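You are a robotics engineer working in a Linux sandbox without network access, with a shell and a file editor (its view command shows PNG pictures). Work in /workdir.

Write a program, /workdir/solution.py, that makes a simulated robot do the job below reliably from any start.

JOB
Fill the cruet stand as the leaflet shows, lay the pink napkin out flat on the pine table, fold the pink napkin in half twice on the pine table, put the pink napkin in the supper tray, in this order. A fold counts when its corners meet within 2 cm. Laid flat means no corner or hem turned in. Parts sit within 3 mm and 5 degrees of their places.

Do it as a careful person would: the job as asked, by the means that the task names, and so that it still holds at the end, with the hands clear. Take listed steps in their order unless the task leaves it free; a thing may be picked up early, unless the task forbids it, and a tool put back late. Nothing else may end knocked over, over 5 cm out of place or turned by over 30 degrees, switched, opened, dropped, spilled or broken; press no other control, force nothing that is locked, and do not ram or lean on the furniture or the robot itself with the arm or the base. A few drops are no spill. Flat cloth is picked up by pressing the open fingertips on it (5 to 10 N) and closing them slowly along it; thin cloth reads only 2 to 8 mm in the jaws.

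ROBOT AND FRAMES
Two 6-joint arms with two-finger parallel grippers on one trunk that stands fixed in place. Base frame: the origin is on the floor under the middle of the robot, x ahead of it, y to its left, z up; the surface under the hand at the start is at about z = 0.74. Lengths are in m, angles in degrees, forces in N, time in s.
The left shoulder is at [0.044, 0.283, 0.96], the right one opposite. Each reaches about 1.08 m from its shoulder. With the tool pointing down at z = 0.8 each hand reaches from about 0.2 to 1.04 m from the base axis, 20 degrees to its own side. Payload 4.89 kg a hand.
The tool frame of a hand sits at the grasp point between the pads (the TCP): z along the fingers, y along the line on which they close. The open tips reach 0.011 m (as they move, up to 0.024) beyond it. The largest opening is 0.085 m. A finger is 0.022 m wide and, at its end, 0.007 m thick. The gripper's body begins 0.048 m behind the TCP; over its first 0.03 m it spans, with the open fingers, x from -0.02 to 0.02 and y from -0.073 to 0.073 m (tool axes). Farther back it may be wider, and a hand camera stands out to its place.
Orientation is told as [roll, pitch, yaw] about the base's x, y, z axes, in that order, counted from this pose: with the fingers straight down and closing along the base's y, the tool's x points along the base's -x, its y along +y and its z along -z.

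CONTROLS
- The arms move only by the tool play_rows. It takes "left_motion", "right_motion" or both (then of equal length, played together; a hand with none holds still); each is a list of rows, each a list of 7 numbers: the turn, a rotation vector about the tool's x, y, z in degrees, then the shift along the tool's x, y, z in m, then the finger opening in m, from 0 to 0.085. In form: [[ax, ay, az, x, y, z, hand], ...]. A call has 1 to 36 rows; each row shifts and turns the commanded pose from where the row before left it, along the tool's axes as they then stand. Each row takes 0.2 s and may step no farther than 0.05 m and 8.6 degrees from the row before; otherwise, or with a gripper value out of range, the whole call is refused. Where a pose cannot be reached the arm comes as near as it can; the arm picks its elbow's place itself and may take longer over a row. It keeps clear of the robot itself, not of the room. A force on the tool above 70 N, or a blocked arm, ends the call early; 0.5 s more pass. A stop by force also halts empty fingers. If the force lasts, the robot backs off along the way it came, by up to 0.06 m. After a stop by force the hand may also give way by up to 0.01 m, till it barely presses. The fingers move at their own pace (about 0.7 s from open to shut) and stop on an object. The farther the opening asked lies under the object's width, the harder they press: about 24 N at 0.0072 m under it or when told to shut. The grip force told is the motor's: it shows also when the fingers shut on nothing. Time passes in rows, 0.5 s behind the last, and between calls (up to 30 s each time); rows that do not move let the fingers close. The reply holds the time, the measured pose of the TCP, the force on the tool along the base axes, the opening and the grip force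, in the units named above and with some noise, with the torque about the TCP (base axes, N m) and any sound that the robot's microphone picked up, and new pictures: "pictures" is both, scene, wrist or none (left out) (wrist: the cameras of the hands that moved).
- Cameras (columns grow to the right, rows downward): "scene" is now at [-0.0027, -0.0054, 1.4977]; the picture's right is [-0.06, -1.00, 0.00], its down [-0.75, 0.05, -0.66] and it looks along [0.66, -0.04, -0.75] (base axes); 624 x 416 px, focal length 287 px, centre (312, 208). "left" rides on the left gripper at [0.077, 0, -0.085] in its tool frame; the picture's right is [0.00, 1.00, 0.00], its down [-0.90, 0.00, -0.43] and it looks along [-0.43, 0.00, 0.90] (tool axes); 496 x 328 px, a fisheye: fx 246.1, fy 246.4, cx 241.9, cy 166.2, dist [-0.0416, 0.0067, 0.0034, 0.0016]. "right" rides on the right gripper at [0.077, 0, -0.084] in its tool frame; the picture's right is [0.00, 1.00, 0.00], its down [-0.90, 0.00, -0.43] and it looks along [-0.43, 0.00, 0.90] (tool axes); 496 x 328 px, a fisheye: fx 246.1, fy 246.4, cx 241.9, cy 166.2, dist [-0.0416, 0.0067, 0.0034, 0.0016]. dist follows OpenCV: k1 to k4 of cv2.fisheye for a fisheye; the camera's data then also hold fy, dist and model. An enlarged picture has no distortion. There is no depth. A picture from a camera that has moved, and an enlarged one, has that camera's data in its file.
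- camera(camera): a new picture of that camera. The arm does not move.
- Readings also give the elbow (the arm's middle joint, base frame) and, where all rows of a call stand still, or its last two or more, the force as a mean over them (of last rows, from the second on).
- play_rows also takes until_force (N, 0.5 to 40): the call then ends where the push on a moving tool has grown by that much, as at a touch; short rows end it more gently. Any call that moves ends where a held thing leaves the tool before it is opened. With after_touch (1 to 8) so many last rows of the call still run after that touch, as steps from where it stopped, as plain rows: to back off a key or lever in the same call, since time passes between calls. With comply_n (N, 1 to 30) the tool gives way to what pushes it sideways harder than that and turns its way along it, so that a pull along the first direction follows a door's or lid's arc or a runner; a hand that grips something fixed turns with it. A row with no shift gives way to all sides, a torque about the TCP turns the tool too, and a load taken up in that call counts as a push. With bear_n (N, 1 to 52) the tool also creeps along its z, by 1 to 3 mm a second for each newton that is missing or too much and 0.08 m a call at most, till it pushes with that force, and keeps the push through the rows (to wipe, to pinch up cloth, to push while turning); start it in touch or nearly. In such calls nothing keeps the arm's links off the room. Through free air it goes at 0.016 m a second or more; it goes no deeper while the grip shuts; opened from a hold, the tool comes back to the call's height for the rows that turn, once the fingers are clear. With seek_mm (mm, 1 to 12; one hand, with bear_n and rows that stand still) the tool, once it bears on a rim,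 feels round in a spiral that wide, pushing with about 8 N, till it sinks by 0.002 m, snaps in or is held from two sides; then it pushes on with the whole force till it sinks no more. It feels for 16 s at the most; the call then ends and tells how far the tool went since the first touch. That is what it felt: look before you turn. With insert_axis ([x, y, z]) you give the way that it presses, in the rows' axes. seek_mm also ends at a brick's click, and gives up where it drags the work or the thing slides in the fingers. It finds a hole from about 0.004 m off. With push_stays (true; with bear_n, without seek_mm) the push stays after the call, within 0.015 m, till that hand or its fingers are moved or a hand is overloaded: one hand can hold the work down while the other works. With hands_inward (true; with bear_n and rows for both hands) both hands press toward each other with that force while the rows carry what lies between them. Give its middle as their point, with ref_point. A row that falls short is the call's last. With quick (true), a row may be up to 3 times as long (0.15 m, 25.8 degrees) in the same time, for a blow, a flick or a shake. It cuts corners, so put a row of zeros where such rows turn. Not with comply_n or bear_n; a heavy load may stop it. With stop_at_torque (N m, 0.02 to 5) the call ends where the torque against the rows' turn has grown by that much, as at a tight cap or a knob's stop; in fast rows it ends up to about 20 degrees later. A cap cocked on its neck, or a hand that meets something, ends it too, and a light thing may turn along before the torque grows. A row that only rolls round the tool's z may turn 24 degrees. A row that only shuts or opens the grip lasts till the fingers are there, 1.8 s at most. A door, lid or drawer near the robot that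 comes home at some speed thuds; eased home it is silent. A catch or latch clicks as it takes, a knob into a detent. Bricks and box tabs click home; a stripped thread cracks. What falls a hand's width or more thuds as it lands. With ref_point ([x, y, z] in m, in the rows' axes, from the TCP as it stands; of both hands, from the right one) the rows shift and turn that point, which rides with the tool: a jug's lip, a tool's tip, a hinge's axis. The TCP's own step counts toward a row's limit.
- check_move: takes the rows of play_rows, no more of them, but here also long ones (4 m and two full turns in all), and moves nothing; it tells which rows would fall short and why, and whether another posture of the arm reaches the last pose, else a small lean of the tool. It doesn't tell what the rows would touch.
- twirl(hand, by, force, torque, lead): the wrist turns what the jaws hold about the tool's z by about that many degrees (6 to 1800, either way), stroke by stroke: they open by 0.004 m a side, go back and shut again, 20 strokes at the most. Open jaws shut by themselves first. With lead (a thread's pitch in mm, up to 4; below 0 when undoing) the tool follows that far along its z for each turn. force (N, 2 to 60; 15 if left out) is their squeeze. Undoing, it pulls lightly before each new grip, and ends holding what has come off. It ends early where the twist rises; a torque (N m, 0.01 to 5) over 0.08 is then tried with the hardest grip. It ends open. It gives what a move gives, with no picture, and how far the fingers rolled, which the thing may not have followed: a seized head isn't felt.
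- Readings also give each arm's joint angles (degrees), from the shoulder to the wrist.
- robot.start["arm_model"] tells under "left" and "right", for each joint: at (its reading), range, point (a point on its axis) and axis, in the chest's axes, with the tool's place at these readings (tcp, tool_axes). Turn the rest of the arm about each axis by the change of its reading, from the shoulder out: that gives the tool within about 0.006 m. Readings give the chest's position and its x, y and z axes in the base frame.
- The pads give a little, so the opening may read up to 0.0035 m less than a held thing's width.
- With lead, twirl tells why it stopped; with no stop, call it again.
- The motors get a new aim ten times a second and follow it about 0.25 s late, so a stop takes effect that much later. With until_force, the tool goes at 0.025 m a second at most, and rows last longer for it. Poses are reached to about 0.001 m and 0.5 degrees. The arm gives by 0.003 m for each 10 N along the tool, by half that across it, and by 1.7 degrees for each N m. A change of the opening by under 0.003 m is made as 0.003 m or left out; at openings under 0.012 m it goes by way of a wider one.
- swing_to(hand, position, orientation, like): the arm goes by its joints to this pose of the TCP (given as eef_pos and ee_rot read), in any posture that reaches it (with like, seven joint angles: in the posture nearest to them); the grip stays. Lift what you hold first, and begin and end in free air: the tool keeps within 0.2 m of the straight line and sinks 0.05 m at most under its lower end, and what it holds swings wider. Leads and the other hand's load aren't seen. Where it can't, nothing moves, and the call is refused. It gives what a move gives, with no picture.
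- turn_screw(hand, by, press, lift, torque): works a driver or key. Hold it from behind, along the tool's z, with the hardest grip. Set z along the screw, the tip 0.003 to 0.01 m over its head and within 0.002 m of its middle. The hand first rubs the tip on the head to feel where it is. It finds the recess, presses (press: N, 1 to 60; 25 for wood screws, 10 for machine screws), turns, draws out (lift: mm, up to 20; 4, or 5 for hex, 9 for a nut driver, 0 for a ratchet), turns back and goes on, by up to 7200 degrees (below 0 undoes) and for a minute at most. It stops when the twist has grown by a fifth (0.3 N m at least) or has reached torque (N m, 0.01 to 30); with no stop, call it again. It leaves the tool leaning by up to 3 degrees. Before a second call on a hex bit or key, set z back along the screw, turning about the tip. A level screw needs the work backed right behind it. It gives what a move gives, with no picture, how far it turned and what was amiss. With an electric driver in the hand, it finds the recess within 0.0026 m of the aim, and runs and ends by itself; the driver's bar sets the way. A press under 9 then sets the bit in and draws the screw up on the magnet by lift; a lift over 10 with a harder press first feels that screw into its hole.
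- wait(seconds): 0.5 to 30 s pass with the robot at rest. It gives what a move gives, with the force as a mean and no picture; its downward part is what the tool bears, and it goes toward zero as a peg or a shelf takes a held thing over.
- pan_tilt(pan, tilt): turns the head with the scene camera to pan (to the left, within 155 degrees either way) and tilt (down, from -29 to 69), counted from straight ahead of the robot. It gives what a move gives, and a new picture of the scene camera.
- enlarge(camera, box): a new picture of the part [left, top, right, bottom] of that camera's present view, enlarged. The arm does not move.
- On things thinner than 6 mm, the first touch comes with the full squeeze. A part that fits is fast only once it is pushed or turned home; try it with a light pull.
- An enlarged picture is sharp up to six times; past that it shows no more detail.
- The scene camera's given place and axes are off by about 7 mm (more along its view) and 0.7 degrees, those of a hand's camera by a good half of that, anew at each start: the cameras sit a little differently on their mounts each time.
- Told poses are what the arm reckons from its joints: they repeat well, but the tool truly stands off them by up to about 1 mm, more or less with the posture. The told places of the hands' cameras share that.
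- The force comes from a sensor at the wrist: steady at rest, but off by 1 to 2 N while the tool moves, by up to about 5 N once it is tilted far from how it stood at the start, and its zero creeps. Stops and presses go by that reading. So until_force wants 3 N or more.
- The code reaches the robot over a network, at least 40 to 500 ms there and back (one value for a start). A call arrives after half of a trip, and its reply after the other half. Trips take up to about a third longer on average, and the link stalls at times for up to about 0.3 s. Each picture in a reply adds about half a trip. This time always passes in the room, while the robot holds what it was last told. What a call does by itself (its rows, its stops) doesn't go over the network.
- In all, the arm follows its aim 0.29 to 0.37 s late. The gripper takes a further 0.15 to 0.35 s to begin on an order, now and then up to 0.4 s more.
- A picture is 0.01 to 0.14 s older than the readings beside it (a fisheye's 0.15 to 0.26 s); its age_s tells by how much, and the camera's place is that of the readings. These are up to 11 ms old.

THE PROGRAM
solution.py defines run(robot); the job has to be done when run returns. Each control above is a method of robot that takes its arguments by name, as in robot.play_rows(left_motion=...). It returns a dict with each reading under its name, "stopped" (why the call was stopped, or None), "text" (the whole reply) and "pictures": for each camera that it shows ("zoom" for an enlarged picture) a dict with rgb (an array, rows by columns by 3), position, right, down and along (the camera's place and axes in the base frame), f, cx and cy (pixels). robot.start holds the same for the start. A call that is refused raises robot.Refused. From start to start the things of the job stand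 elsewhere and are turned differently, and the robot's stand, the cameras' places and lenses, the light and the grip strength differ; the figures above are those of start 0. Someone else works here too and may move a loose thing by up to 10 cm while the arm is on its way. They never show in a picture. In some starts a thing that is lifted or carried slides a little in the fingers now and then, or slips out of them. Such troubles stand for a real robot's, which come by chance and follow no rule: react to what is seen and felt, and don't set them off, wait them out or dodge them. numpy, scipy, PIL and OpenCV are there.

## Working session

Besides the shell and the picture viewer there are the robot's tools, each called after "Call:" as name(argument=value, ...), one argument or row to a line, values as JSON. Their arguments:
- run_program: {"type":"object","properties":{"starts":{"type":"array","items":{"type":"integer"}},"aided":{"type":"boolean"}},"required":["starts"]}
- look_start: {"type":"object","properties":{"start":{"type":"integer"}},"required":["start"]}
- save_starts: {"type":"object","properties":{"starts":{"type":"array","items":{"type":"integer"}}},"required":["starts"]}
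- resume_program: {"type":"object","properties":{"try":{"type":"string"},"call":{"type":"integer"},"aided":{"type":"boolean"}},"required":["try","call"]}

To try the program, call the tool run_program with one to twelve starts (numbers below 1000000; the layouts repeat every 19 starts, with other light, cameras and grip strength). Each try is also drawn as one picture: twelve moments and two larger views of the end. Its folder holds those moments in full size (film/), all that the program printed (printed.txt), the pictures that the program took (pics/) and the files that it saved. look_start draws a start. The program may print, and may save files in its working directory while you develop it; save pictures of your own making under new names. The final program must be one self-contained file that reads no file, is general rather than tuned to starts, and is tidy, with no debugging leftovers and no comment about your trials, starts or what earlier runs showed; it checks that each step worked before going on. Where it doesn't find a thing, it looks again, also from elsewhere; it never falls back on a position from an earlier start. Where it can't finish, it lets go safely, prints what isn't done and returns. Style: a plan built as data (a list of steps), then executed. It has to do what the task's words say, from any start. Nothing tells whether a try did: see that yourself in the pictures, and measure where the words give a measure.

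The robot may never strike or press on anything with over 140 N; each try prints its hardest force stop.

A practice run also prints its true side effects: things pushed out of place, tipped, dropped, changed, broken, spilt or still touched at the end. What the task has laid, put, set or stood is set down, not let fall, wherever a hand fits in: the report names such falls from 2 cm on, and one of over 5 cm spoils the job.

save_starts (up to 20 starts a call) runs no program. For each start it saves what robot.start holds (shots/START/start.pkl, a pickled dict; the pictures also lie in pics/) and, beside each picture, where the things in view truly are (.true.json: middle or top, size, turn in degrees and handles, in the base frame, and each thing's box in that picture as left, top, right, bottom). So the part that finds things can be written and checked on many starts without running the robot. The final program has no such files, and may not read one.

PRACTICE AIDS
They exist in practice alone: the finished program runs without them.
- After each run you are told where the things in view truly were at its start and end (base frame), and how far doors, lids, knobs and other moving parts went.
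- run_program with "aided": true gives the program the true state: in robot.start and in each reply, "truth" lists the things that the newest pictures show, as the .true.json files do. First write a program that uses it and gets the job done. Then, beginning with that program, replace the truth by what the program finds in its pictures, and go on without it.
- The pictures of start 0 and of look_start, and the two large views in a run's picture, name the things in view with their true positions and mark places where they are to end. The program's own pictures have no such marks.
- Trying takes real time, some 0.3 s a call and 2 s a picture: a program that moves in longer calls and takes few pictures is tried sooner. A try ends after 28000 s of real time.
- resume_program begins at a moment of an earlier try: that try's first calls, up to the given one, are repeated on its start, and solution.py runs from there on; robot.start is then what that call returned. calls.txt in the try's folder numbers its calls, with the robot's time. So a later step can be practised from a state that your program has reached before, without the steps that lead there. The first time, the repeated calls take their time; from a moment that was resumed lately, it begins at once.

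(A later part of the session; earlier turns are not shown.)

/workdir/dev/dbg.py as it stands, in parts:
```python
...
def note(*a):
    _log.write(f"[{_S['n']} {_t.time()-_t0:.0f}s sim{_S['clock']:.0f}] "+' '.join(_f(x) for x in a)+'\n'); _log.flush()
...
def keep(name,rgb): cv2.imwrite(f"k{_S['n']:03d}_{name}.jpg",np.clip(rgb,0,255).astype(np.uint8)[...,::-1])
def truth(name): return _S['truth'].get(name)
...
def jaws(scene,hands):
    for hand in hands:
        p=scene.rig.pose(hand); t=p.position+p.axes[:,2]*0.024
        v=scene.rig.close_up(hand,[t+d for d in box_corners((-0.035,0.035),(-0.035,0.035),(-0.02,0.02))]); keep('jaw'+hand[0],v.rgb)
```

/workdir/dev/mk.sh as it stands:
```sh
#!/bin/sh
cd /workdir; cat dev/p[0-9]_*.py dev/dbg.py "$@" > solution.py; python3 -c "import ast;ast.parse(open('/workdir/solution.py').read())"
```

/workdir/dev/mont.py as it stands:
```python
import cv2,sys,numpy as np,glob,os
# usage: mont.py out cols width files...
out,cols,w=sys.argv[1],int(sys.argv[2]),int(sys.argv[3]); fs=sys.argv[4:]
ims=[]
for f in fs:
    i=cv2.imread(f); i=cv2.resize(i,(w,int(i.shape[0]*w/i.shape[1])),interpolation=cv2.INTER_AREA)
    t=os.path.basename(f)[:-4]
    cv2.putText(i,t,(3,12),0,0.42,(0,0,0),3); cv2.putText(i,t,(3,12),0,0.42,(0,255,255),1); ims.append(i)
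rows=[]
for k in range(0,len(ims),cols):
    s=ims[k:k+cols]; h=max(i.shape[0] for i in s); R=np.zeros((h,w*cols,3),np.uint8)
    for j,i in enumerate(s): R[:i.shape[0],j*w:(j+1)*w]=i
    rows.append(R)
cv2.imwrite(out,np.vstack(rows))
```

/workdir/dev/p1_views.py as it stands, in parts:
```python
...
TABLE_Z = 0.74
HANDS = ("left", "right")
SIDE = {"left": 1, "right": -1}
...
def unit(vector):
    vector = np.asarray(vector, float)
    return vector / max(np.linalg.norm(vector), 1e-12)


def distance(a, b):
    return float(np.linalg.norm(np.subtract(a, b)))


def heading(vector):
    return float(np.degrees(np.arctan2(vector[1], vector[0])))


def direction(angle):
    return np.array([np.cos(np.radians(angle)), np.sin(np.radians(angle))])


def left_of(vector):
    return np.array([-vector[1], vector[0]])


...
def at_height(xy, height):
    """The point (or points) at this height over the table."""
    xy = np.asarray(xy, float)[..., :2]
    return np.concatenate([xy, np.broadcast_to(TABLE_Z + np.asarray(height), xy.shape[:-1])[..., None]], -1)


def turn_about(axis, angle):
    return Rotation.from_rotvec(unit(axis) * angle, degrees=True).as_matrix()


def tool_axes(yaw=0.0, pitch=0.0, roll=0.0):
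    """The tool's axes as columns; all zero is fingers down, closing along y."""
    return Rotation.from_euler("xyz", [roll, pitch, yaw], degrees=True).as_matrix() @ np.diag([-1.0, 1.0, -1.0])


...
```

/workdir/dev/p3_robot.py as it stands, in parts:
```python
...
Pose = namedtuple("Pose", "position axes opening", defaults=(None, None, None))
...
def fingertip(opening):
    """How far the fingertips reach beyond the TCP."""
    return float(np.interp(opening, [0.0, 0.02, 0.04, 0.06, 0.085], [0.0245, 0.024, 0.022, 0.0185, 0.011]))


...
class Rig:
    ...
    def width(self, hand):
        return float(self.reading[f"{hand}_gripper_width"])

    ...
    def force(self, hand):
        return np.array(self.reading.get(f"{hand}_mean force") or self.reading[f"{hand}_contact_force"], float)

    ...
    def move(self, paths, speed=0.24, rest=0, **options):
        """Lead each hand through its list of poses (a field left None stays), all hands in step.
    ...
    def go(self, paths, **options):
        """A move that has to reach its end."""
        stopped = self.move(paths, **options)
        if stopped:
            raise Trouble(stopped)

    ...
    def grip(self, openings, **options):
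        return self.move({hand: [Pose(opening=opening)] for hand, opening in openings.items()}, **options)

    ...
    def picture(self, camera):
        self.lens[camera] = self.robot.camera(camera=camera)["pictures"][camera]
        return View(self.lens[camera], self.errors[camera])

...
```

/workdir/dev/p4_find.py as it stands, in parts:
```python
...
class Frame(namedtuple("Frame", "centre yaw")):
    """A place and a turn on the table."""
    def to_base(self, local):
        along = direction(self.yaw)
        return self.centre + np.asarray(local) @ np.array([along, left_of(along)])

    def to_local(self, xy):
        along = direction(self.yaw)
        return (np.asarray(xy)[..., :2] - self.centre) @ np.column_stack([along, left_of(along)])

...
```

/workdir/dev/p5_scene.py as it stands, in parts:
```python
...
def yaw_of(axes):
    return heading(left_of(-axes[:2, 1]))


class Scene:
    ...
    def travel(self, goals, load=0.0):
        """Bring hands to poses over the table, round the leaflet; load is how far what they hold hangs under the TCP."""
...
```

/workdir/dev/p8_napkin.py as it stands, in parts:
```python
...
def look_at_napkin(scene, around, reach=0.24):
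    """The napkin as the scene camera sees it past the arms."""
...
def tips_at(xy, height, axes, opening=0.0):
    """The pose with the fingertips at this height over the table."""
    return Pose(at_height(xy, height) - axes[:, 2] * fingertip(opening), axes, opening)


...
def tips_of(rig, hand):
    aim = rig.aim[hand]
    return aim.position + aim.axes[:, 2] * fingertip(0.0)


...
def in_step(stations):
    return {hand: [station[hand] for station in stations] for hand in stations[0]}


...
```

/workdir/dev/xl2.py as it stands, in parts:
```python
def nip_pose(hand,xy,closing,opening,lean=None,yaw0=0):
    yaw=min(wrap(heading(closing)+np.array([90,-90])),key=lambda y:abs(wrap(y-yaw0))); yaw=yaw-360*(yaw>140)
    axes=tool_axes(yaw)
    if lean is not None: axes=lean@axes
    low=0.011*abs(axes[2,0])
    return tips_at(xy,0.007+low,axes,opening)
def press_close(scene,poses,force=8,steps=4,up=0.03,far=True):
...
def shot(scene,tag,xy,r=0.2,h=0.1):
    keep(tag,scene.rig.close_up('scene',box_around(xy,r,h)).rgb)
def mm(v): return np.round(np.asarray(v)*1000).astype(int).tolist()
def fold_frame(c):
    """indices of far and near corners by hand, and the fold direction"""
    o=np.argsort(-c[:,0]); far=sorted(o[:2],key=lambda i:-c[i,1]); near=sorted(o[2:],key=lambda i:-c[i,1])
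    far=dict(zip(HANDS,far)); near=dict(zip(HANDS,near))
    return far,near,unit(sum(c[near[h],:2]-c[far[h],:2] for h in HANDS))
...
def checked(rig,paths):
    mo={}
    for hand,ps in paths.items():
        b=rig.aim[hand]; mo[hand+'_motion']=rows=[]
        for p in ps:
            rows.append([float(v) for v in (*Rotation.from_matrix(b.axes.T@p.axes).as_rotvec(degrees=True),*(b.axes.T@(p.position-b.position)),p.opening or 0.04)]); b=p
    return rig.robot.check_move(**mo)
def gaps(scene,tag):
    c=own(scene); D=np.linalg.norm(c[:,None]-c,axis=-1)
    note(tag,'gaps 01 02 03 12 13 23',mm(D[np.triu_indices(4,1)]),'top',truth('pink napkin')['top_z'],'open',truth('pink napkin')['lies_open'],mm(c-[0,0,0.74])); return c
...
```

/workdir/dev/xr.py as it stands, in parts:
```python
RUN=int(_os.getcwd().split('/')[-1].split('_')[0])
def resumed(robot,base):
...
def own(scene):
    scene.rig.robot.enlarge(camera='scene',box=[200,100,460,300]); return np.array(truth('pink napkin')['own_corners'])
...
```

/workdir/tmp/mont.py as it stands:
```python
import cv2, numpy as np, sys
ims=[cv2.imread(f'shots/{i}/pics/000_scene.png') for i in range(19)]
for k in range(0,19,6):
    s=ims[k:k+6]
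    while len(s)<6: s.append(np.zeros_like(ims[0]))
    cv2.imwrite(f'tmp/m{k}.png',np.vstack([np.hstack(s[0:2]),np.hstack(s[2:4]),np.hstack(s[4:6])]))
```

```bash
cd /workdir; cat runs/031_start21/log.txt | cut -c1-600
```

```text
[0 0s sim0] cwd /workdir/runs/031_start21
[5 125s sim262] {'stopped': None, 'text': 'right hand would fall short: row 6, 7 (row 6: joint 6 at its end (1 is at the shoulder); short by 0.03 m and 4.0 degrees; another posture of the arm reaches the last pose)', 'right hand would fall short': 'row 6, 7 (row 6: joint 6 at its end (1 is at the shoulder); short by 0.03 m and 4.0 degrees; another posture of the arm reaches the last pose)', 'truth': [{'name': 'cruet stand', 'centre': [0.713, 0.416, 0.779], 'size': [0.25, 0.072, 0.078], 'yaw': 89.0, 'tilt': 0, 'foot_top_z': [0.74, 0.818]}, {'name': 'salt pot', 'centre': [0.601, 0.253, 0.773], '
[9 131s sim262] 0.36 near left from 1 
      0,25: right hand would fall short: row 6, 7 (row 6: joint 6 at its end (1 is at the shoulder); short by 0.03 m and 4 
      10,15: left hand would fall short: row 2, 3, 4 (row 2: the arm would meet the robot's body; short by 0.105 m and 22.0 
      10,25: left hand would fall short: row 2, 3, 4 (row 2: the arm would meet the robot's body; short by 0.105 m and 22.0 
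      20,15: left hand would fall short: row 1, 2, 3, 4 (row 1: the arm would meet the robot's body; short by 0.028 m and 1 
      20,25: left hand would fall short: row 1, 2, 3, 4 (row 1: the arm would meet the robot's body; short by 0.028 m and 1
[14 136s sim262] 0.36 near left from -1 
      0,25: left hand would fall short: row 2, 3 (row 2: the arm would meet the other arm; short by 0.035 m and 3.0 degree 
      10,15: left hand would fall short: row 2, 3 (row 2: the arm would meet the other arm; short by 0.035 m and 3.0 degree 
      10,25: every row is in reach 
      20,15: left hand would fall short: row 1, 7 (row 1: the arm would meet the robot's body; short by 0.028 m and 10.0 de 
      20,25: left hand would fall short: row 1, 7 (row 1: the arm would meet the robot's body; short by 0.028 m and 10.0 de
[19 140s sim262] 0.36 near right from 1 
      0,25: left hand would fall short: row 2, 3, 4 (row 2: the arm would meet the other arm; short by 0.021 m and 0.0 deg 
      10,15: left hand would fall short: row 2, 3 (row 2: the arm would meet the other arm; short by 0.021 m and 0.0 degree 
      10,25: left hand would fall short: row 2, 3 (row 2: the arm would meet the other arm; short by 0.005 m and 0.0 degree 
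      20,15: left hand would fall short: row 2, 3 (row 2: the arm would meet the other arm; short by 0.01 m and 0.0 degrees 
      20,25: every row is in reach
[24 144s sim262] 0.36 near right from -1 
      0,25: left hand would fall short: row 6, 7 (row 6: joint 6 at its end (1 is at the shoulder); short by 0.043 m and 5 
      10,15: left hand would fall short: row 6, 7 (row 6: joint 6 at its end (1 is at the shoulder); short by 0.01 m and 1. 
      10,25: left hand would fall short: row 6, 7 (row 6: joint 6 at its end (1 is at the shoulder); short by 0.043 m and 5 
      20,15: left hand would fall short: row 6, 7 (row 6: joint 6 at its end (1 is at the shoulder); short by 0.01 m and 1. 
      20,25: left hand would fall short: row 6, 7 (row 6: joint 6 at its end (1 is at the shoulder); short by 0.043 m and 5
[29 147s sim262] 0.51 near left from 1 
      0,25: right hand would fall short: row 1, 6, 7 (row 1: joint 6 at its end (1 is at the shoulder); short by 0.003 m a 
      10,15: right hand would fall short: row 6, 7 (row 6: joint 6 at its end (1 is at the shoulder); short by 0.012 m and  
      10,25: right hand would fall short: row 1, 6, 7 (row 1: joint 6 at its end (1 is at the shoulder); short by 0.003 m a 
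      20,15: right hand would fall short: row 6, 7 (row 6: joint 6 at its end (1 is at the shoulder); short by 0.012 m and  
      20,25: right hand would fall short: row 1, 6, 7 (row 1: joint 6 at its end (1 is at the shoulder); short by 0.003 m a
[34 152s sim262] 0.51 near left from -1 
      0,25: left hand would fall short: row 2 (row 2: the arm would meet the other arm; short by 0.013 m and 1.0 degrees;  
      10,15: left hand would fall short: row 2 (row 2: the arm would meet the other arm; short by 0.013 m and 1.0 degrees;  
      10,25: right hand would fall short: row 1, 6, 7 (row 1: joint 6 at its end (1 is at the shoulder); short by 0.003 m a 
      20,15: right hand would fall short: row 7 (row 7: joint 3 at its end (1 is at the shoulder); short by 0.062 m and 3.0 
      20,25: right hand would fall short: row 1, 6, 7 (row 1: joint 6 at its end (1 is at the shoulder); short by 0.003 m a
[39 156s sim262] 0.51 near right from 1 
      0,25: left hand would fall short: row 1, 2, 3, 4, 7 (row 1: joint 6 at its end (1 is at the shoulder); short by 0.00 
      10,15: left hand would fall short: row 1, 2, 3, 4, 7 (row 1: joint 6 at its end (1 is at the shoulder); short by 0.00 
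      10,25: left hand would fall short: row 1, 2, 7 (row 1: joint 6 at its end (1 is at the shoulder); short by 0.006 m an 
      20,15: left hand would fall short: row 1, 7 (row 1: joint 6 at its end (1 is at the shoulder); short by 0.005 m and 3 
      20,25: left hand would fall short: row 1, 2, 7 (row 1: joint 6 at its end (1 is at the shoulder); short by 0.006 m an
[44 159s sim262] 0.51 near right from -1 
      0,25: left hand would fall short: row 1, 6, 7 (row 1: joint 6 at its end (1 is at the shoulder); short by 0.006 m an 
      10,15: left hand would fall short: row 1, 6, 7 (row 1: joint 6 at its end (1 is at the shoulder); short by 0.005 m an 
      10,25: left hand would fall short: row 1, 6, 7 (row 1: joint 6 at its end (1 is at the shoulder); short by 0.006 m an 
      20,15: left hand would fall short: row 1, 6, 7 (row 1: joint 6 at its end (1 is at the shoulder); short by 0.005 m an 
      20,25: left hand would fall short: row 1, 6, 7 (row 1: joint 6 at its end (1 is at the shoulder); short by 0.006 m an
[44 159s sim262] END
```

```bash
cd /workdir && cat >> dev/xl2.py <<'EOF'
def ridge_turn(scene,xe,y,opening=0.05,force=14,inset=0.016,over=0.022,lean=25,stretch=0.003,zt=0.035,speed=0.12):
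    rig=scene.rig; c=own(scene); far,near,back=fold_frame(c)
    pts={hand:(c[far[hand],:2]+c[near[hand],:2])/2 for hand in HANDS}; u=unit(pts['left']-pts['right'])
    pts={hand:pts[hand]-SIDE[hand]*u*inset for hand in HANDS}; span=distance(*pts.values())+2*stretch
    poses={hand:nip_pose(hand,pts[hand],left_of(u),opening,None,90) for hand in HANDS}
    note('  pinch',press_close(scene,poses,force,steps=6,up=0.02))
    def at(F,s,z,a=0): return {hand:tips_at(F.to_base([s,SIDE[hand]*span/2]),z,turn_about([0,0,1],F.yaw)@turn_about([0,1,0],a)@tool_axes(90)) for hand in HANDS}
    E=Frame(np.array([xe,y]),0)
    rig.go({hand:[Pose(at_height(pts[hand],0.16))] for hand in HANDS},speed=0.12)
    rig.go(in_step([at(E,0.05,0.165),at(E,-0.02,0.16),at(E,-0.02,0.11)]),speed=0.15)
    rig.go(in_step([at(E,0.05,0.085),at(E,0.11,0.05),at(E,0.15,zt)]),speed=0.12)
    note('  swept',mm(own(scene)-[0,0,0.74]))
    st=[at(Frame(np.array([xe+0.09+0.06*min(1,k*2),y]),-90*k),0.06+0.02*k,zt,lean*k*k) for k in np.linspace(0,1,9)[1:]]
    rig.go(in_step(st),speed=speed)
    note('  turned',mm(own(scene)-[0,0,0.74]))
    rig.go(in_step([at(Frame(np.array([xe+0.15-over,y]),-90),0.11,0.018,lean)]),speed=0.08,rest=1)
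    rig.grip({hand:0.035 for hand in HANDS})
    rig.go({hand:[Pose(rig.aim[hand].position-0.06*rig.aim[hand].axes[:,2])] for hand in HANDS},speed=0.1)
    rig.go({hand:[Pose(rig.aim[hand].position+[0,0,0.06])] for hand in HANDS})
    rig.go({hand:[Pose(at_height([xe+0.1,y+0.3*SIDE[hand]],0.16),tool_axes(0))] for hand in HANDS})
    c=gaps(scene,'EDGE1'); shot(scene,'fold',[xe+0.13,y],0.17,0.02); return c
EOF
cat > dev/x6.py <<'EOF'
def _run(robot):
    scene=resumed(robot,'015_start21'); rig=scene.rig; xe=0.36; y0=0.02
    c=ridge_turn(scene,xe,y0)
    for xe in (0.36,0.51):
        for apart in (15,20,25):
            res=[]
            for t0,t1 in ((20,20),(30,30),(40,35)):
                P={hand:[tips_at([xe+0.1,y0+0.25*SIDE[hand]],0.15,tool_axes(-90*SIDE[hand]))] for hand in HANDS}
                for x,z,a in ((-0.03,0.03,-t0),(-0.01,-0.015,-t0),(0.05,0.08,-t0/2),(0.13,0.13,0),(0.2,0.08,t1/2),(0.26,0.02,t1)):
                    for hand in HANDS: P[hand].append(tips_at([xe+x,y0+0.055*SIDE[hand]],z,turn_about([0,1,0],a)@turn_about([1,0,0],-apart*SIDE[hand])@tool_axes(-90*SIDE[hand])))
                res.append(f'{t0},{t1}: '+checked(rig,P)['text'][:130].replace('\n',' ').replace('would fall short','').replace('(1 is at the shoulder)',''))
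            note(xe,'apart',apart,*['\n      '+x for x in res])
EOF
sh dev/mk.sh dev/xr.py dev/xl2.py dev/x6.py
```

```text
(no output)
```

Call:
resume_program(
  try="015_start21",
  call=120,
  aided=true,
)

```text
start 21: the program ran to its end; ended at 269 s after 44 calls; force stops 0; side effects: none; picture: runs/032_start21/film.png
truly, at the start (base frame, m): cruet stand middle [0.713, 0.416, 0.779], turned 89.0 degrees; salt pot middle [0.601, 0.253, 0.773], turned -48.0 degrees; pepper pot middle [0.54, 0.557, 0.773], turned -32.0 degrees; vinegar bottle middle [0.464, 0.532, 0.789], turned -45.0 degrees; oil bottle middle [0.41, 0.429, 0.789], turned -55.0 degrees; mustard pot middle [0.421, 0.288, 0.761], turned 2.0 degrees; mustard lid middle [0.604, 0.429, 0.753], turned -136.0 degrees; pink napkin middle [0.521, 0.106, 0.76], its own corners [[0.56, 0.167, 0.741], [0.575, 0.041, 0.743], [0.431, 0.024, 0.741], [0.403, 0.149, 0.741]], 25% lying open; pine table top [0.7, 0.08, 0.74], turned -90.0 degrees; supper tray top [0.682, -0.296, 0.744], turned -73.0 degrees
truly, at the end (base frame, m): cruet stand middle [0.713, 0.416, 0.779], turned 89.0 degrees; salt pot middle [0.601, 0.253, 0.773], turned -48.0 degrees; pepper pot middle [0.54, 0.557, 0.773], turned -32.0 degrees; vinegar bottle middle [0.464, 0.532, 0.789], turned -45.0 degrees; oil bottle middle [0.41, 0.429, 0.789], turned -55.0 degrees; mustard pot middle [0.42, 0.289, 0.761], turned 2.0 degrees; mustard lid middle [0.604, 0.429, 0.753], turned -136.0 degrees; pink napkin middle [0.487, -0.036, 0.742], its own corners [[0.637, 0.045, 0.741], [0.327, 0.013, 0.737], [0.324, 0.021, 0.745], [0.628, 0.043, 0.742]], 49% lying open; pine table top [0.7, 0.08, 0.74],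 turned -90.0 degrees; supper tray top [0.682, -0.296, 0.744], turned -73.0 degrees; supper tray middle [0.682, -0.296, 0.749], turned -73.0 degrees
```

```bash
cd /workdir; cat runs/032_start21/log.txt | cut -c1-200; python3 dev/mont.py /tmp/m.png 3 520 $(ls runs/032_start21/k*.jpg | grep -v "cloth\|jaw"); grep -n "enlarge" runs/032_start21/calls.txt | tail -2
```

```text
[0 0s sim0] cwd /workdir/runs/032_start21
[8 23s sim240]   press [(np.float64(11.21), -1.2), (np.float64(11.82), -6.1)]
[12 49s sim245]   drawn [17, 18, -19, -19]
[13 55s sim247]   pinch {'left': 0.0019, 'right': 0.0019}
[17 97s sim254]   swept [[387, 176, 8], [392, -130, 11], [388, -133, 18], [388, 168, 7]]
[19 124s sim258]   turned [[643, 70, 1], [341, 0, 9], [339, 4, 16], [635, 67, 2]]
[25 147s sim267] EDGE1 gaps 01 02 03 12 13 23 [312, 314, 9, 12, 303, 305] top 0.764 open 0.49 [[637, 45, 1], [327, 13, -3], [324, 21, 5], [628, 43, 2]]
[29 149s sim267] 0.36 apart 15 
      20,20: every row is in reach 
      30,30: every row is in reach 
      40,35: left hand : row 3 (row 3: the arm would meet the robot's body; short by 0.009 m and 0.0 degrees; another posture o
[32 151s sim267] 0.36 apart 20 
      20,20: every row is in reach 
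      30,30: every row is in reach 
      40,35: left hand : row 3 (row 3: the arm would meet the robot's body; short by 0.02 m and 0.0 degrees; another posture of
[35 152s sim267] 0.36 apart 25 
      20,20: every row is in reach 
      30,30: every row is in reach 
      40,35: left hand : row 2, 3 (row 2: the arm would meet the robot's body; short by 0.01 m and 2.0 degrees; another posture
[38 153s sim267] 0.51 apart 15 
      20,20: every row is in reach 
      30,30: every row is in reach 
      40,35: right hand : row 7 (row 7: joint 3 at its end ; short by 0.003 m and 1.0 degrees; no clear p
[41 154s sim267] 0.51 apart 20 
      20,20: every row is in reach 
      30,30: every row is in reach 
      40,35: every row is in reach
[44 155s sim267] 0.51 apart 25 
      20,20: every row is in reach 
      30,30: every row is in reach 
      40,35: every row is in reach
[44 155s sim267] END
145:145 267.2 s enlarge
146:146 267.4 s enlarge
```

View /tmp/m.png

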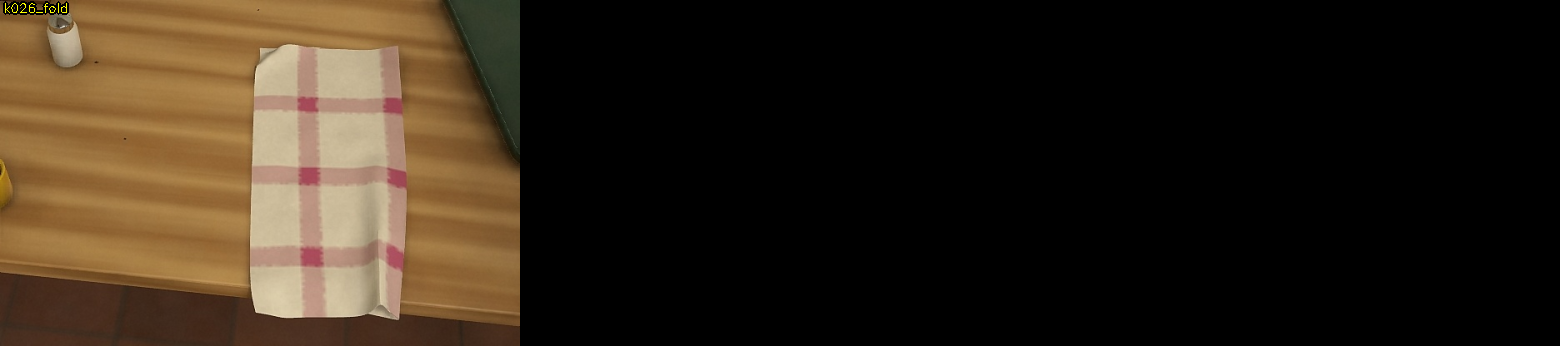

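```bash
cd /workdir && cat >> dev/xl2.py <<'EOF'
def edge_axes(hand,lean,apart,yaw=0):
    return turn_about([0,0,1],yaw)@turn_about([0,1,0],lean)@turn_about([1,0,0],-apart*SIDE[hand])@tool_axes(-90*SIDE[hand])
def edge_scoop(scene,xe,ys,L=0.03,tilt=30,apart=18,opening=0.07,pics=False):
    rig=scene.rig
    def at(dx,z,o):
        out={}
        for hand,y in ys.items():
            A=edge_axes(hand,-tilt,apart); c=A[:,1]*np.sign(A[0,1])
            out[hand]=Pose(np.array([xe+dx,y,TABLE_Z+z])+c*o/2-A[:,2]*fingertip(o),A,o)
        return out
    scene.travel({h:p._replace(position=p.position+[0,0,0.04]) for h,p in at(-L-0.012,0.03,opening).items()})
    rig.go(in_step([at(-L-0.012,0.01,opening),at(-L*0.5-0.012,-0.024,opening)]),speed=0.1)
    if pics: jaws(scene,ys)
    rig.go(in_step([at(-0.012,-0.022,opening),at(-0.006,-0.008,opening),at(-0.003,0.006,opening)]),speed=0.04)
    if pics: jaws(scene,ys)
    rig.go(in_step([at(-0.003,0.006,o) for o in np.linspace(opening,0.008,6)[1:]]),speed=0.1)
    rig.move(in_step([at(-0.003,0.006,0.0)]),rest=5)
    note('  scooped',[(rig.width(h),rig.force(h).round(1)) for h in ys],mm(own(scene)-[0,0,0.74]))
    if pics: jaws(scene,ys)
def edge_fold(scene,xe,hands=HANDS,inset=(0.016,0.022),width=0.14,tilt=30,lean=30,apart=18,apex=0.12,h=0.015,pics=False,short=0.0,**kw):
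    rig=scene.rig; c=own(scene); o=np.argsort(c[:,0]); near,far=c[o[:2],:2].mean(0),c[o[2:],:2].mean(0); L=xe-near[0]; v=unit(far-near)
    ys={'left':near[1]-inset[0],'right':near[1]-width+inset[1]} if len(hands)==2 else {hands[0]:near[1]-inset[0]}
    edge_scoop(scene,xe,ys,L,tilt,apart,pics=pics,**kw)
    st=[]; yaw=heading(v)
    for part,z,a in ((0.2,0.07,-tilt*0.5),(0.5,apex,lean*0.3),(0.78,0.075,lean),(1.0,h,lean)):
        row={}
        for hand,y in ys.items():
            s=np.array([xe,y]); loc=Frame(near,yaw).to_local(s); e=Frame(far,yaw).to_base([-(loc[0]-0.006)-short,loc[1]])
            row[hand]=tips_at(s+part*(e-s),z,edge_axes(hand,a,apart,2*yaw*part))
        st.append(row)
    rig.go(in_step(st[:2]),speed=0.1)
    if pics: shot(scene,'apex',(near+far)/2)
    rig.go(in_step(st[2:]),speed=0.1,rest=1)
    note('  end',[(rig.width(hand),rig.force(hand).round(1)) for hand in ys],mm(own(scene)-[0,0,0.74]))
    if pics: [keep('w'+hand[0],rig.picture(hand).rgb) for hand in ys]
    rig.grip({hand:0.025 for hand in ys})
    rig.go({hand:[Pose(rig.aim[hand].position-0.05*rig.aim[hand].axes[:,2])] for hand in ys},speed=0.08)
    rig.go({hand:[Pose(at_height([xe+0.15,near[1]-0.07+0.3*SIDE[hand]],0.16),tool_axes(-90*SIDE[hand]))] for hand in ys})
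    c=gaps(scene,'FOLD2'); shot(scene,'fold',np.array(truth('pink napkin')['centre'][:2]),0.12,0.02); return c
EOF
cat > dev/x6.py <<'EOF'
def _run(robot):
    scene=resumed(robot,'015_start21'); rig=scene.rig; xe=0.36
    V={33:{},34:dict(hands=['left'],inset=(0.05,),apart=0)}
    edge_fold(scene,xe,pics=True,**V[RUN])
EOF
sh dev/mk.sh dev/xr.py dev/xl2.py dev/x6.py
```

```text
(no output)
```

Call:
resume_program(
  try="032_start21",
  call=146,
  aided=true,
)

```text
start 21: the program ran to its end; ended at 294 s after 28 calls; force stops 0; side effects: none; picture: runs/033_start21/film.png
truly, at the start (base frame, m): cruet stand middle [0.713, 0.416, 0.779], turned 89.0 degrees; salt pot middle [0.601, 0.253, 0.773], turned -48.0 degrees; pepper pot middle [0.54, 0.557, 0.773], turned -32.0 degrees; vinegar bottle middle [0.464, 0.532, 0.789], turned -45.0 degrees; oil bottle middle [0.41, 0.429, 0.789], turned -55.0 degrees; mustard pot middle [0.421, 0.288, 0.761], turned 2.0 degrees; mustard lid middle [0.604, 0.429, 0.753], turned -136.0 degrees; pink napkin middle [0.521, 0.106, 0.76], its own corners [[0.56, 0.167, 0.741], [0.575, 0.041, 0.743], [0.431, 0.024, 0.741], [0.403, 0.149, 0.741]], 25% lying open; pine table top [0.7, 0.08, 0.74], turned -90.0 degrees; supper tray top [0.682, -0.296, 0.744], turned -73.0 degrees
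truly, at the end (base frame, m): cruet stand middle [0.713, 0.416, 0.779], turned 89.0 degrees; salt pot middle [0.601, 0.253, 0.773], turned -48.0 degrees; pepper pot middle [0.54, 0.557, 0.773], turned -32.0 degrees; vinegar bottle middle [0.464, 0.532, 0.789], turned -45.0 degrees; oil bottle middle [0.41, 0.429, 0.789], turned -55.0 degrees; mustard pot middle [0.42, 0.289, 0.761], turned 2.0 degrees; mustard lid middle [0.604, 0.429, 0.753], turned -136.0 degrees; pink napkin middle [0.569, -0.027, 0.743], its own corners [[0.628, 0.046, 0.741], [0.639, 0.048, 0.744], [0.645, 0.058, 0.741], [0.621, 0.046, 0.745]], 27% lying open; pine table top [0.7, 0.08, 0.74], turned -90.0 degrees; supper tray top [0.682, -0.296, 0.744], turned -73.0 degrees; supper tray middle [0.682, -0.296, 0.749], turned -73.0 degrees; cruet leaflet middle [0.944, 0.25, 0.873], turned -90.0 degrees
```

Call:
resume_program(
  try="032_start21",
  call=146,
  aided=true,
)

```text
start 21: the program ran to its end; ended at 293 s after 24 calls; force stops 0; side effects: none; picture: runs/034_start21/film.png
truly, at the start (base frame, m): cruet stand middle [0.713, 0.416, 0.779], turned 89.0 degrees; salt pot middle [0.601, 0.253, 0.773], turned -48.0 degrees; pepper pot middle [0.54, 0.557, 0.773], turned -32.0 degrees; vinegar bottle middle [0.464, 0.532, 0.789], turned -45.0 degrees; oil bottle middle [0.41, 0.429, 0.789], turned -55.0 degrees; mustard pot middle [0.421, 0.288, 0.761], turned 2.0 degrees; mustard lid middle [0.604, 0.429, 0.753], turned -136.0 degrees; pink napkin middle [0.521, 0.106, 0.76], its own corners [[0.56, 0.167, 0.741], [0.575, 0.041, 0.743], [0.431, 0.024, 0.741], [0.403, 0.149, 0.741]], 25% lying open; pine table top [0.7, 0.08, 0.74], turned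 -90.0 degrees; supper tray top [0.682, -0.296, 0.744], turned -73.0 degrees
truly, at the end (base frame, m): cruet stand middle [0.713, 0.416, 0.779], turned 89.0 degrees; salt pot middle [0.601, 0.253, 0.773], turned -48.0 degrees; pepper pot middle [0.54, 0.557, 0.773], turned -32.0 degrees; vinegar bottle middle [0.464, 0.532, 0.789], turned -45.0 degrees; oil bottle middle [0.41, 0.429, 0.789], turned -55.0 degrees; mustard pot middle [0.42, 0.289, 0.761], turned 2.0 degrees; mustard lid middle [0.604, 0.429, 0.753], turned -136.0 degrees; pink napkin middle [0.572, -0.029, 0.744], its own corners [[0.634, 0.044, 0.741], [0.635, 0.046, 0.745], [0.646, 0.054, 0.741], [0.626, 0.045, 0.744]], 27% lying open; pine table top [0.7, 0.08, 0.74], turned -90.0 degrees; supper tray top [0.682, -0.296, 0.744], turned -73.0 degrees; supper tray middle [0.682, -0.296, 0.749], turned -73.0 degrees; cruet leaflet middle [0.944, 0.25, 0.873], turned -90.0 degrees
```

```bash
cd /workdir; cat runs/03[34]_start21/log.txt | cut -c1-220; python3 dev/mont.py /tmp/m.png 5 320 $(ls runs/03[34]_start21/k*.jpg)
```

```text
[0 0s sim0] cwd /workdir/runs/033_start21
[15 161s sim282]   scooped [(0.0053, array([-19.6,  -2.6,  -0.3])), (0.0067, array([-11. ,  -0.4,  -2.8]))] [[627, 46, 2], [336, 15, 27], [338, 25, 32], [617, 44, 3]]
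[21 202s sim288]   end [(0.0019, array([ 1.2,  0.2, -0.6])), (0.0019, array([-0.4, -0.4,  0.8]))] [[628, 46, 2], [621, 41, 41], [621, 52, 42], [622, 43, 4]]
[27 225s sim294] FOLD2 gaps 01 02 03 12 13 23 [12, 21, 8, 12, 18, 27] top 0.758 open 0.27 [[628, 46, 1], [639, 48, 4], [645, 58, 1], [621, 46, 5]]
[28 225s sim294] END
[0 0s sim0] cwd /workdir/runs/034_start21
[13 31s sim281]   scooped [(0.0091, array([ 0.6, -1.2,  0.7]))] [[633, 44, 1], [334, 8, 27], [330, 22, 25], [624, 43, 2]]
[18 73s sim287]   end [(0.0019, array([1.1, 1. , 0.5]))] [[634, 44, 1], [632, 36, 24], [643, 47, 30], [626, 42, 2]]
[23 92s sim293] FOLD2 gaps 01 02 03 12 13 23 [5, 16, 9, 14, 9, 22] top 0.766 open 0.27 [[634, 44, 1], [635, 46, 5], [646, 54, 1], [626, 45, 4]]
[24 93s sim293] END
```

View /tmp/m.png

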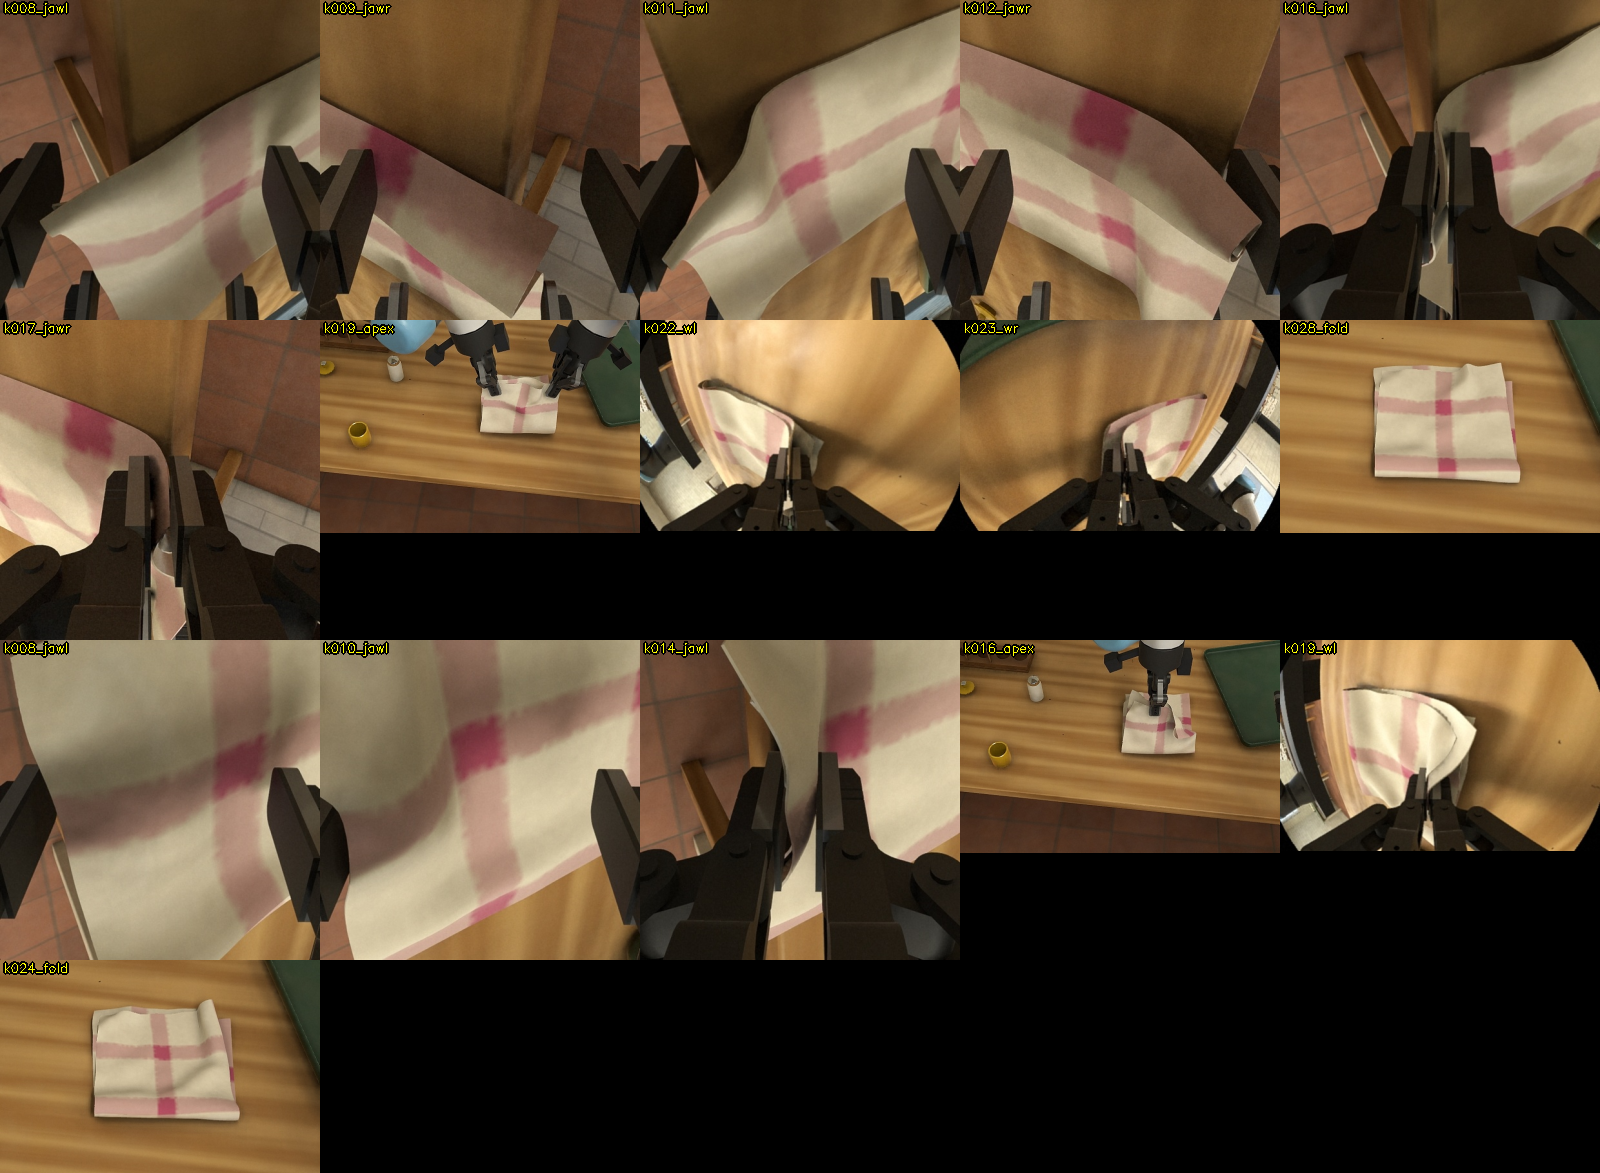

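```bash
cd /workdir && cat >> dev/xl2.py <<'EOF'
def nose_of(scene):
    c=own(scene); cloth=look_at_napkin(scene,np.array(truth('pink napkin')['centre'][:2]),0.14)
    o=cloth.outline; m=o[(np.abs(o[:,1]-cloth.centre[1])<0.04)&(o[:,0]<cloth.centre[0])]
    n=m.mean(0); d=np.linalg.svd(m-n)[2][1]; return n,d*np.sign(d[0])
def nose_scoop(scene,hand,nose,inward,deep=0.032,tilt=7,force=8,pics=False):
    rig=scene.rig; o=deep+0.008
    A=turn_about([*left_of(inward),0],-tilt)@tool_axes(heading(inward)+90); c=A[:,1]*np.sign(A[:2,1]@inward)
    p=tips_at(nose+inward*(deep-o/2),0.014,A,o)
    scene.travel({hand:p._replace(position=p.position+[0,0,0.06])}); rig.go({hand:[p]},speed=0.12)
    rig.move({hand:[Pose()]*7},bear_n=force); p0=rig.aim[hand].position
    note('  press',p0,rig.reading[hand+'_moment'])
    if pics: jaws(scene,[hand])
    rig.move({hand:[Pose(p0+np.append(inward,0)*(o-k)/2,None,k) for k in np.linspace(o,0.012,6)[1:]]},rest=1,bear_n=force)
    rig.grip({hand:0.0}); note('  scooped',rig.width(hand)); gaps(scene,'held')
    if pics: jaws(scene,[hand])
def tow(scene,hand,tray,z=0.06,lean=30,back=0.05,pics=False):
    rig=scene.rig; p=tips_of(rig,hand)[:2]; yaw0=yaw_of(rig.aim[hand].axes)
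    way=-direction(tray.yaw+90)*np.sign(direction(tray.yaw+90)[1]) if abs(direction(tray.yaw)[1])<0.7 else -direction(tray.yaw)*np.sign(direction(tray.yaw)[1])
    yaw1=heading(way)+90; d0=-direction(yaw0-90)
    def at(xy,z,d,a): return tips_at(xy,z,turn_about([*left_of(d),0],a)@tool_axes(heading(d)+270 if heading(d)<0 else heading(d)-90))
    return way,at
EOF
cat > dev/x6.py <<'EOF'
def _run(robot):
    scene=resumed(robot,'015_start21'); rig=scene.rig; xe=0.36; hand='right'
    gaps(scene,'before'); nose,inward=nose_of(scene); tray=Frame(np.array([0.682,-0.296]),17.0)
    if RUN%2==1:
        A=tool_axes(-90); p=tips_at(nose+0.035*inward,0.016,A,0.0)
        scene.travel({hand:p._replace(position=p.position+[0,0,0.06])}); rig.go({hand:[p]},speed=0.12)
        rig.move({hand:[Pose()]*7},bear_n=8); p0=rig.aim[hand].position
        rig.move({hand:[Pose(p0+[xe-0.028-nose[0],0,0])]},speed=0.05,bear_n=8,rest=1); note(rig.force(hand))
        rig.go({hand:[Pose(rig.aim[hand].position+[0,0,0.05])]}); gaps(scene,'dragged'); jaws(scene,[hand])
        edge_scoop(scene,xe-0.002,{hand:nose[1]},0.026,30,0,pics=True)
        yaw=90
    else:
        nose_scoop(scene,hand,nose,inward,pics=True); yaw=yaw_of(rig.aim[hand].axes)
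    p=tips_of(rig,hand)[:2]
    def at(xy,z,turn,a): return tips_at(xy,z,turn_about([0,0,1],turn)@turn_about([0,1,0],-a)@tool_axes(90))
    way=direction(17-90); end=tray.centre+0.05*way
    rig.go({hand:[at(p,0.06,0,10)]},speed=0.08)
    mid=tray.centre-0.15*way
    rig.go({hand:[at(p+k*(mid-p),0.075,45*k,10) for k in (0.33,0.66,1)]},speed=0.08); gaps(scene,'towed'); shot(scene,'tow',mid,0.17)
    rig.go({hand:[at(tray.centre-0.03*way,0.07,45,20),at(end-0.02*way,0.04,45,30),at(end,0.022,45,30)]},speed=0.08,rest=1); gaps(scene,'in')
    rig.grip({hand:0.03}); rig.go({hand:[Pose(rig.aim[hand].position-0.06*rig.aim[hand].axes[:,2])]},speed=0.08)
    rig.go({hand:[Pose(at_height([0.4,-0.5],0.25),tool_axes(45))]}); gaps(scene,'TRAY'); shot(scene,'tray',tray.centre,0.17,0.02)
EOF
sh dev/mk.sh dev/xr.py dev/xl2.py dev/x6.py; tail -3 runs/034_start21/calls.txt
```

```text
168 292.9 s play_rows
169 293.0 s enlarge
170 293.2 s enlarge
```

Call:
resume_program(
  try="034_start21",
  call=170,
  aided=true,
)

```text
start 21: the program ran to its end; ended at 340 s after 34 calls; force stops 0; side effects: none; picture: runs/035_start21/film.png
truly, at the start (base frame, m): cruet stand middle [0.713, 0.416, 0.779], turned 89.0 degrees; salt pot middle [0.601, 0.253, 0.773], turned -48.0 degrees; pepper pot middle [0.54, 0.557, 0.773], turned -32.0 degrees; vinegar bottle middle [0.464, 0.532, 0.789], turned -45.0 degrees; oil bottle middle [0.41, 0.429, 0.789], turned -55.0 degrees; mustard pot middle [0.421, 0.288, 0.761], turned 2.0 degrees; mustard lid middle [0.604, 0.429, 0.753], turned -136.0 degrees; pink napkin middle [0.521, 0.106, 0.76], its own corners [[0.56, 0.167, 0.741], [0.575, 0.041, 0.743], [0.431, 0.024, 0.741], [0.403, 0.149, 0.741]], 25% lying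 open; pine table top [0.7, 0.08, 0.74], turned -90.0 degrees; supper tray top [0.682, -0.296, 0.744], turned -73.0 degrees
truly, at the end (base frame, m): cruet stand middle [0.713, 0.416, 0.779], turned 89.0 degrees; salt pot middle [0.601, 0.253, 0.773], turned -48.0 degrees; pepper pot middle [0.54, 0.557, 0.773], turned -32.0 degrees; vinegar bottle middle [0.464, 0.532, 0.789], turned -45.0 degrees; oil bottle middle [0.41, 0.429, 0.789], turned -55.0 degrees; mustard pot middle [0.42, 0.289, 0.761], turned 2.0 degrees; mustard lid middle [0.604, 0.429, 0.753], turned -136.0 degrees; pink napkin middle [0.713, -0.313, 0.748], its own corners [[0.689, -0.213, 0.745], [0.694, -0.218, 0.749], [0.693, -0.207, 0.745], [0.687, -0.219, 0.747]], 26% lying open; pine table top [0.7, 0.08, 0.74], turned -90.0 degrees; supper tray top [0.682, -0.296, 0.744], turned -73.0 degrees; supper tray middle [0.682, -0.296, 0.749], turned -73.0 degrees; cruet leaflet middle [0.944, 0.25, 0.873], turned -90.0 degrees
```

Call:
resume_program(
  try="034_start21",
  call=170,
  aided=true,
)

```text
start 21: the program ran to its end; ended at 322 s after 26 calls; force stops 0; side effects: none; picture: runs/036_start21/film.png
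truly, at the start (base frame, m): cruet stand middle [0.713, 0.416, 0.779], turned 89.0 degrees; salt pot middle [0.601, 0.253, 0.773], turned -48.0 degrees; pepper pot middle [0.54, 0.557, 0.773], turned -32.0 degrees; vinegar bottle middle [0.464, 0.532, 0.789], turned -45.0 degrees; oil bottle middle [0.41, 0.429, 0.789], turned -55.0 degrees; mustard pot middle [0.421, 0.288, 0.761], turned 2.0 degrees; mustard lid middle [0.604, 0.429, 0.753], turned -136.0 degrees; pink napkin middle [0.521, 0.106, 0.76], its own corners [[0.56, 0.167, 0.741], [0.575, 0.041, 0.743], [0.431, 0.024, 0.741], [0.403, 0.149, 0.741]], 25% lying open; pine table top [0.7, 0.08, 0.74], turned -90.0 degrees; supper tray top [0.682, -0.296, 0.744], turned -73.0 degrees
truly, at the end (base frame, m): cruet stand middle [0.713, 0.416, 0.779], turned 89.0 degrees; salt pot middle [0.601, 0.253, 0.773], turned -48.0 degrees; pepper pot middle [0.54, 0.557, 0.773], turned -32.0 degrees; vinegar bottle middle [0.464, 0.532, 0.789], turned -45.0 degrees; oil bottle middle [0.41, 0.429, 0.789], turned -55.0 degrees; mustard pot middle [0.42, 0.289, 0.761], turned 2.0 degrees; mustard lid middle [0.604, 0.429, 0.753], turned -136.0 degrees; pink napkin middle [0.708, -0.293, 0.748], its own corners [[0.654, -0.204, 0.745], [0.658, -0.221, 0.751], [0.656, -0.198, 0.746], [0.654, -0.211, 0.749]], 26% lying open; pine table top [0.7, 0.08, 0.74], turned -90.0 degrees; supper tray top [0.682, -0.296, 0.744], turned -73.0 degrees; supper tray middle [0.682, -0.296, 0.749], turned -73.0 degrees; cruet leaflet middle [0.944, 0.25, 0.873], turned -90.0 degrees
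```

```bash
cd /workdir; cat runs/03[56]_start21/log.txt | cut -c1-220; python3 dev/mont.py /tmp/m.png 6 270 $(ls runs/03[56]_start21/k*.jpg| grep -v cloth)
```

```text
[0 0s sim0] cwd /workdir/runs/035_start21
[5 82s sim294] before gaps 01 02 03 12 13 23 [5, 16, 9, 14, 9, 22] top 0.766 open 0.27 [[634, 44, 1], [635, 46, 5], [646, 54, 1], [626, 45, 4]]
[7 84s sim294] CLOTH area 0.2818 open 0.27 top 0.766 [[0.634, 0.044, 0.741], [0.635, 0.046, 0.745], [0.646, 0.054, 0.741], [0.626, 0.045, 0.744]]
[11 129s sim307] [ 3.1 -0.9  7.3]
[13 134s sim308] dragged gaps 01 02 03 12 13 23 [4, 15, 9, 14, 8, 21] top 0.766 open 0.27 [[469, 44, 1], [469, 46, 5], [480, 54, 1], [461, 45, 4]]
[22 165s sim322]   scooped [(0.0031, array([ 3.1, -0.2,  7.7]))] [[463, 41, 1], [459, 41, 7], [470, 48, 1], [456, 41, 4]]
[26 204s sim329] towed gaps 01 02 03 12 13 23 [3, 11, 6, 14, 5, 16] top 0.847 open 0.14 [[557, -106, 1], [559, -108, 3], [551, -97, 1], [556, -112, 2]]
[29 235s sim333] in gaps 01 02 03 12 13 23 [9, 7, 7, 12, 8, 14] top 0.791 open 0.23 [[688, -214, 5], [693, -219, 10], [692, -208, 5], [686, -220, 7]]
[33 251s sim339] TRAY gaps 01 02 03 12 13 23 [8, 7, 7, 12, 7, 14] top 0.776 open 0.26 [[689, -213, 5], [694, -218, 9], [693, -207, 5], [687, -219, 7]]
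[34 251s sim339] END
[0 0s sim0] cwd /workdir/runs/036_start21
[5 4s sim294] before gaps 01 02 03 12 13 23 [5, 16, 9, 14, 9, 22] top 0.766 open 0.27 [[634, 44, 1], [635, 46, 5], [646, 54, 1], [626, 45, 4]]
[7 6s sim294] CLOTH area 0.2819 open 0.27 top 0.766 [[0.634, 0.044, 0.741], [0.635, 0.046, 0.745], [0.646, 0.054, 0.741], [0.626, 0.045, 0.744]]
[10 16s sim303]   press [ 0.5115 -0.0273  0.7653] [0.04, 0.27, 0.0]
[13 31s sim306]   scooped 0.0103
[14 32s sim306] held gaps 01 02 03 12 13 23 [7, 16, 8, 19, 4, 21] top 0.771 open 0.26 [[645, 44, 1], [641, 46, 7], [657, 54, 1], [638, 45, 4]]
[18 56s sim312] towed gaps 01 02 03 12 13 23 [12, 13, 8, 21, 5, 18] top 0.829 open 0.2 [[589, -58, 1], [584, -67, 8], [583, -47, 1], [586, -65, 4]]
[21 77s sim316] in gaps 01 02 03 12 13 23 [20, 6, 8, 25, 12, 13] top 0.784 open 0.24 [[654, -204, 5], [659, -222, 12], [656, -198, 6], [654, -211, 9]]
[25 88s sim322] TRAY gaps 01 02 03 12 13 23 [18, 6, 8, 24, 11, 13] top 0.771 open 0.26 [[654, -204, 5], [658, -221, 11], [656, -198, 6], [654, -211, 9]]
[26 89s sim322] END
```

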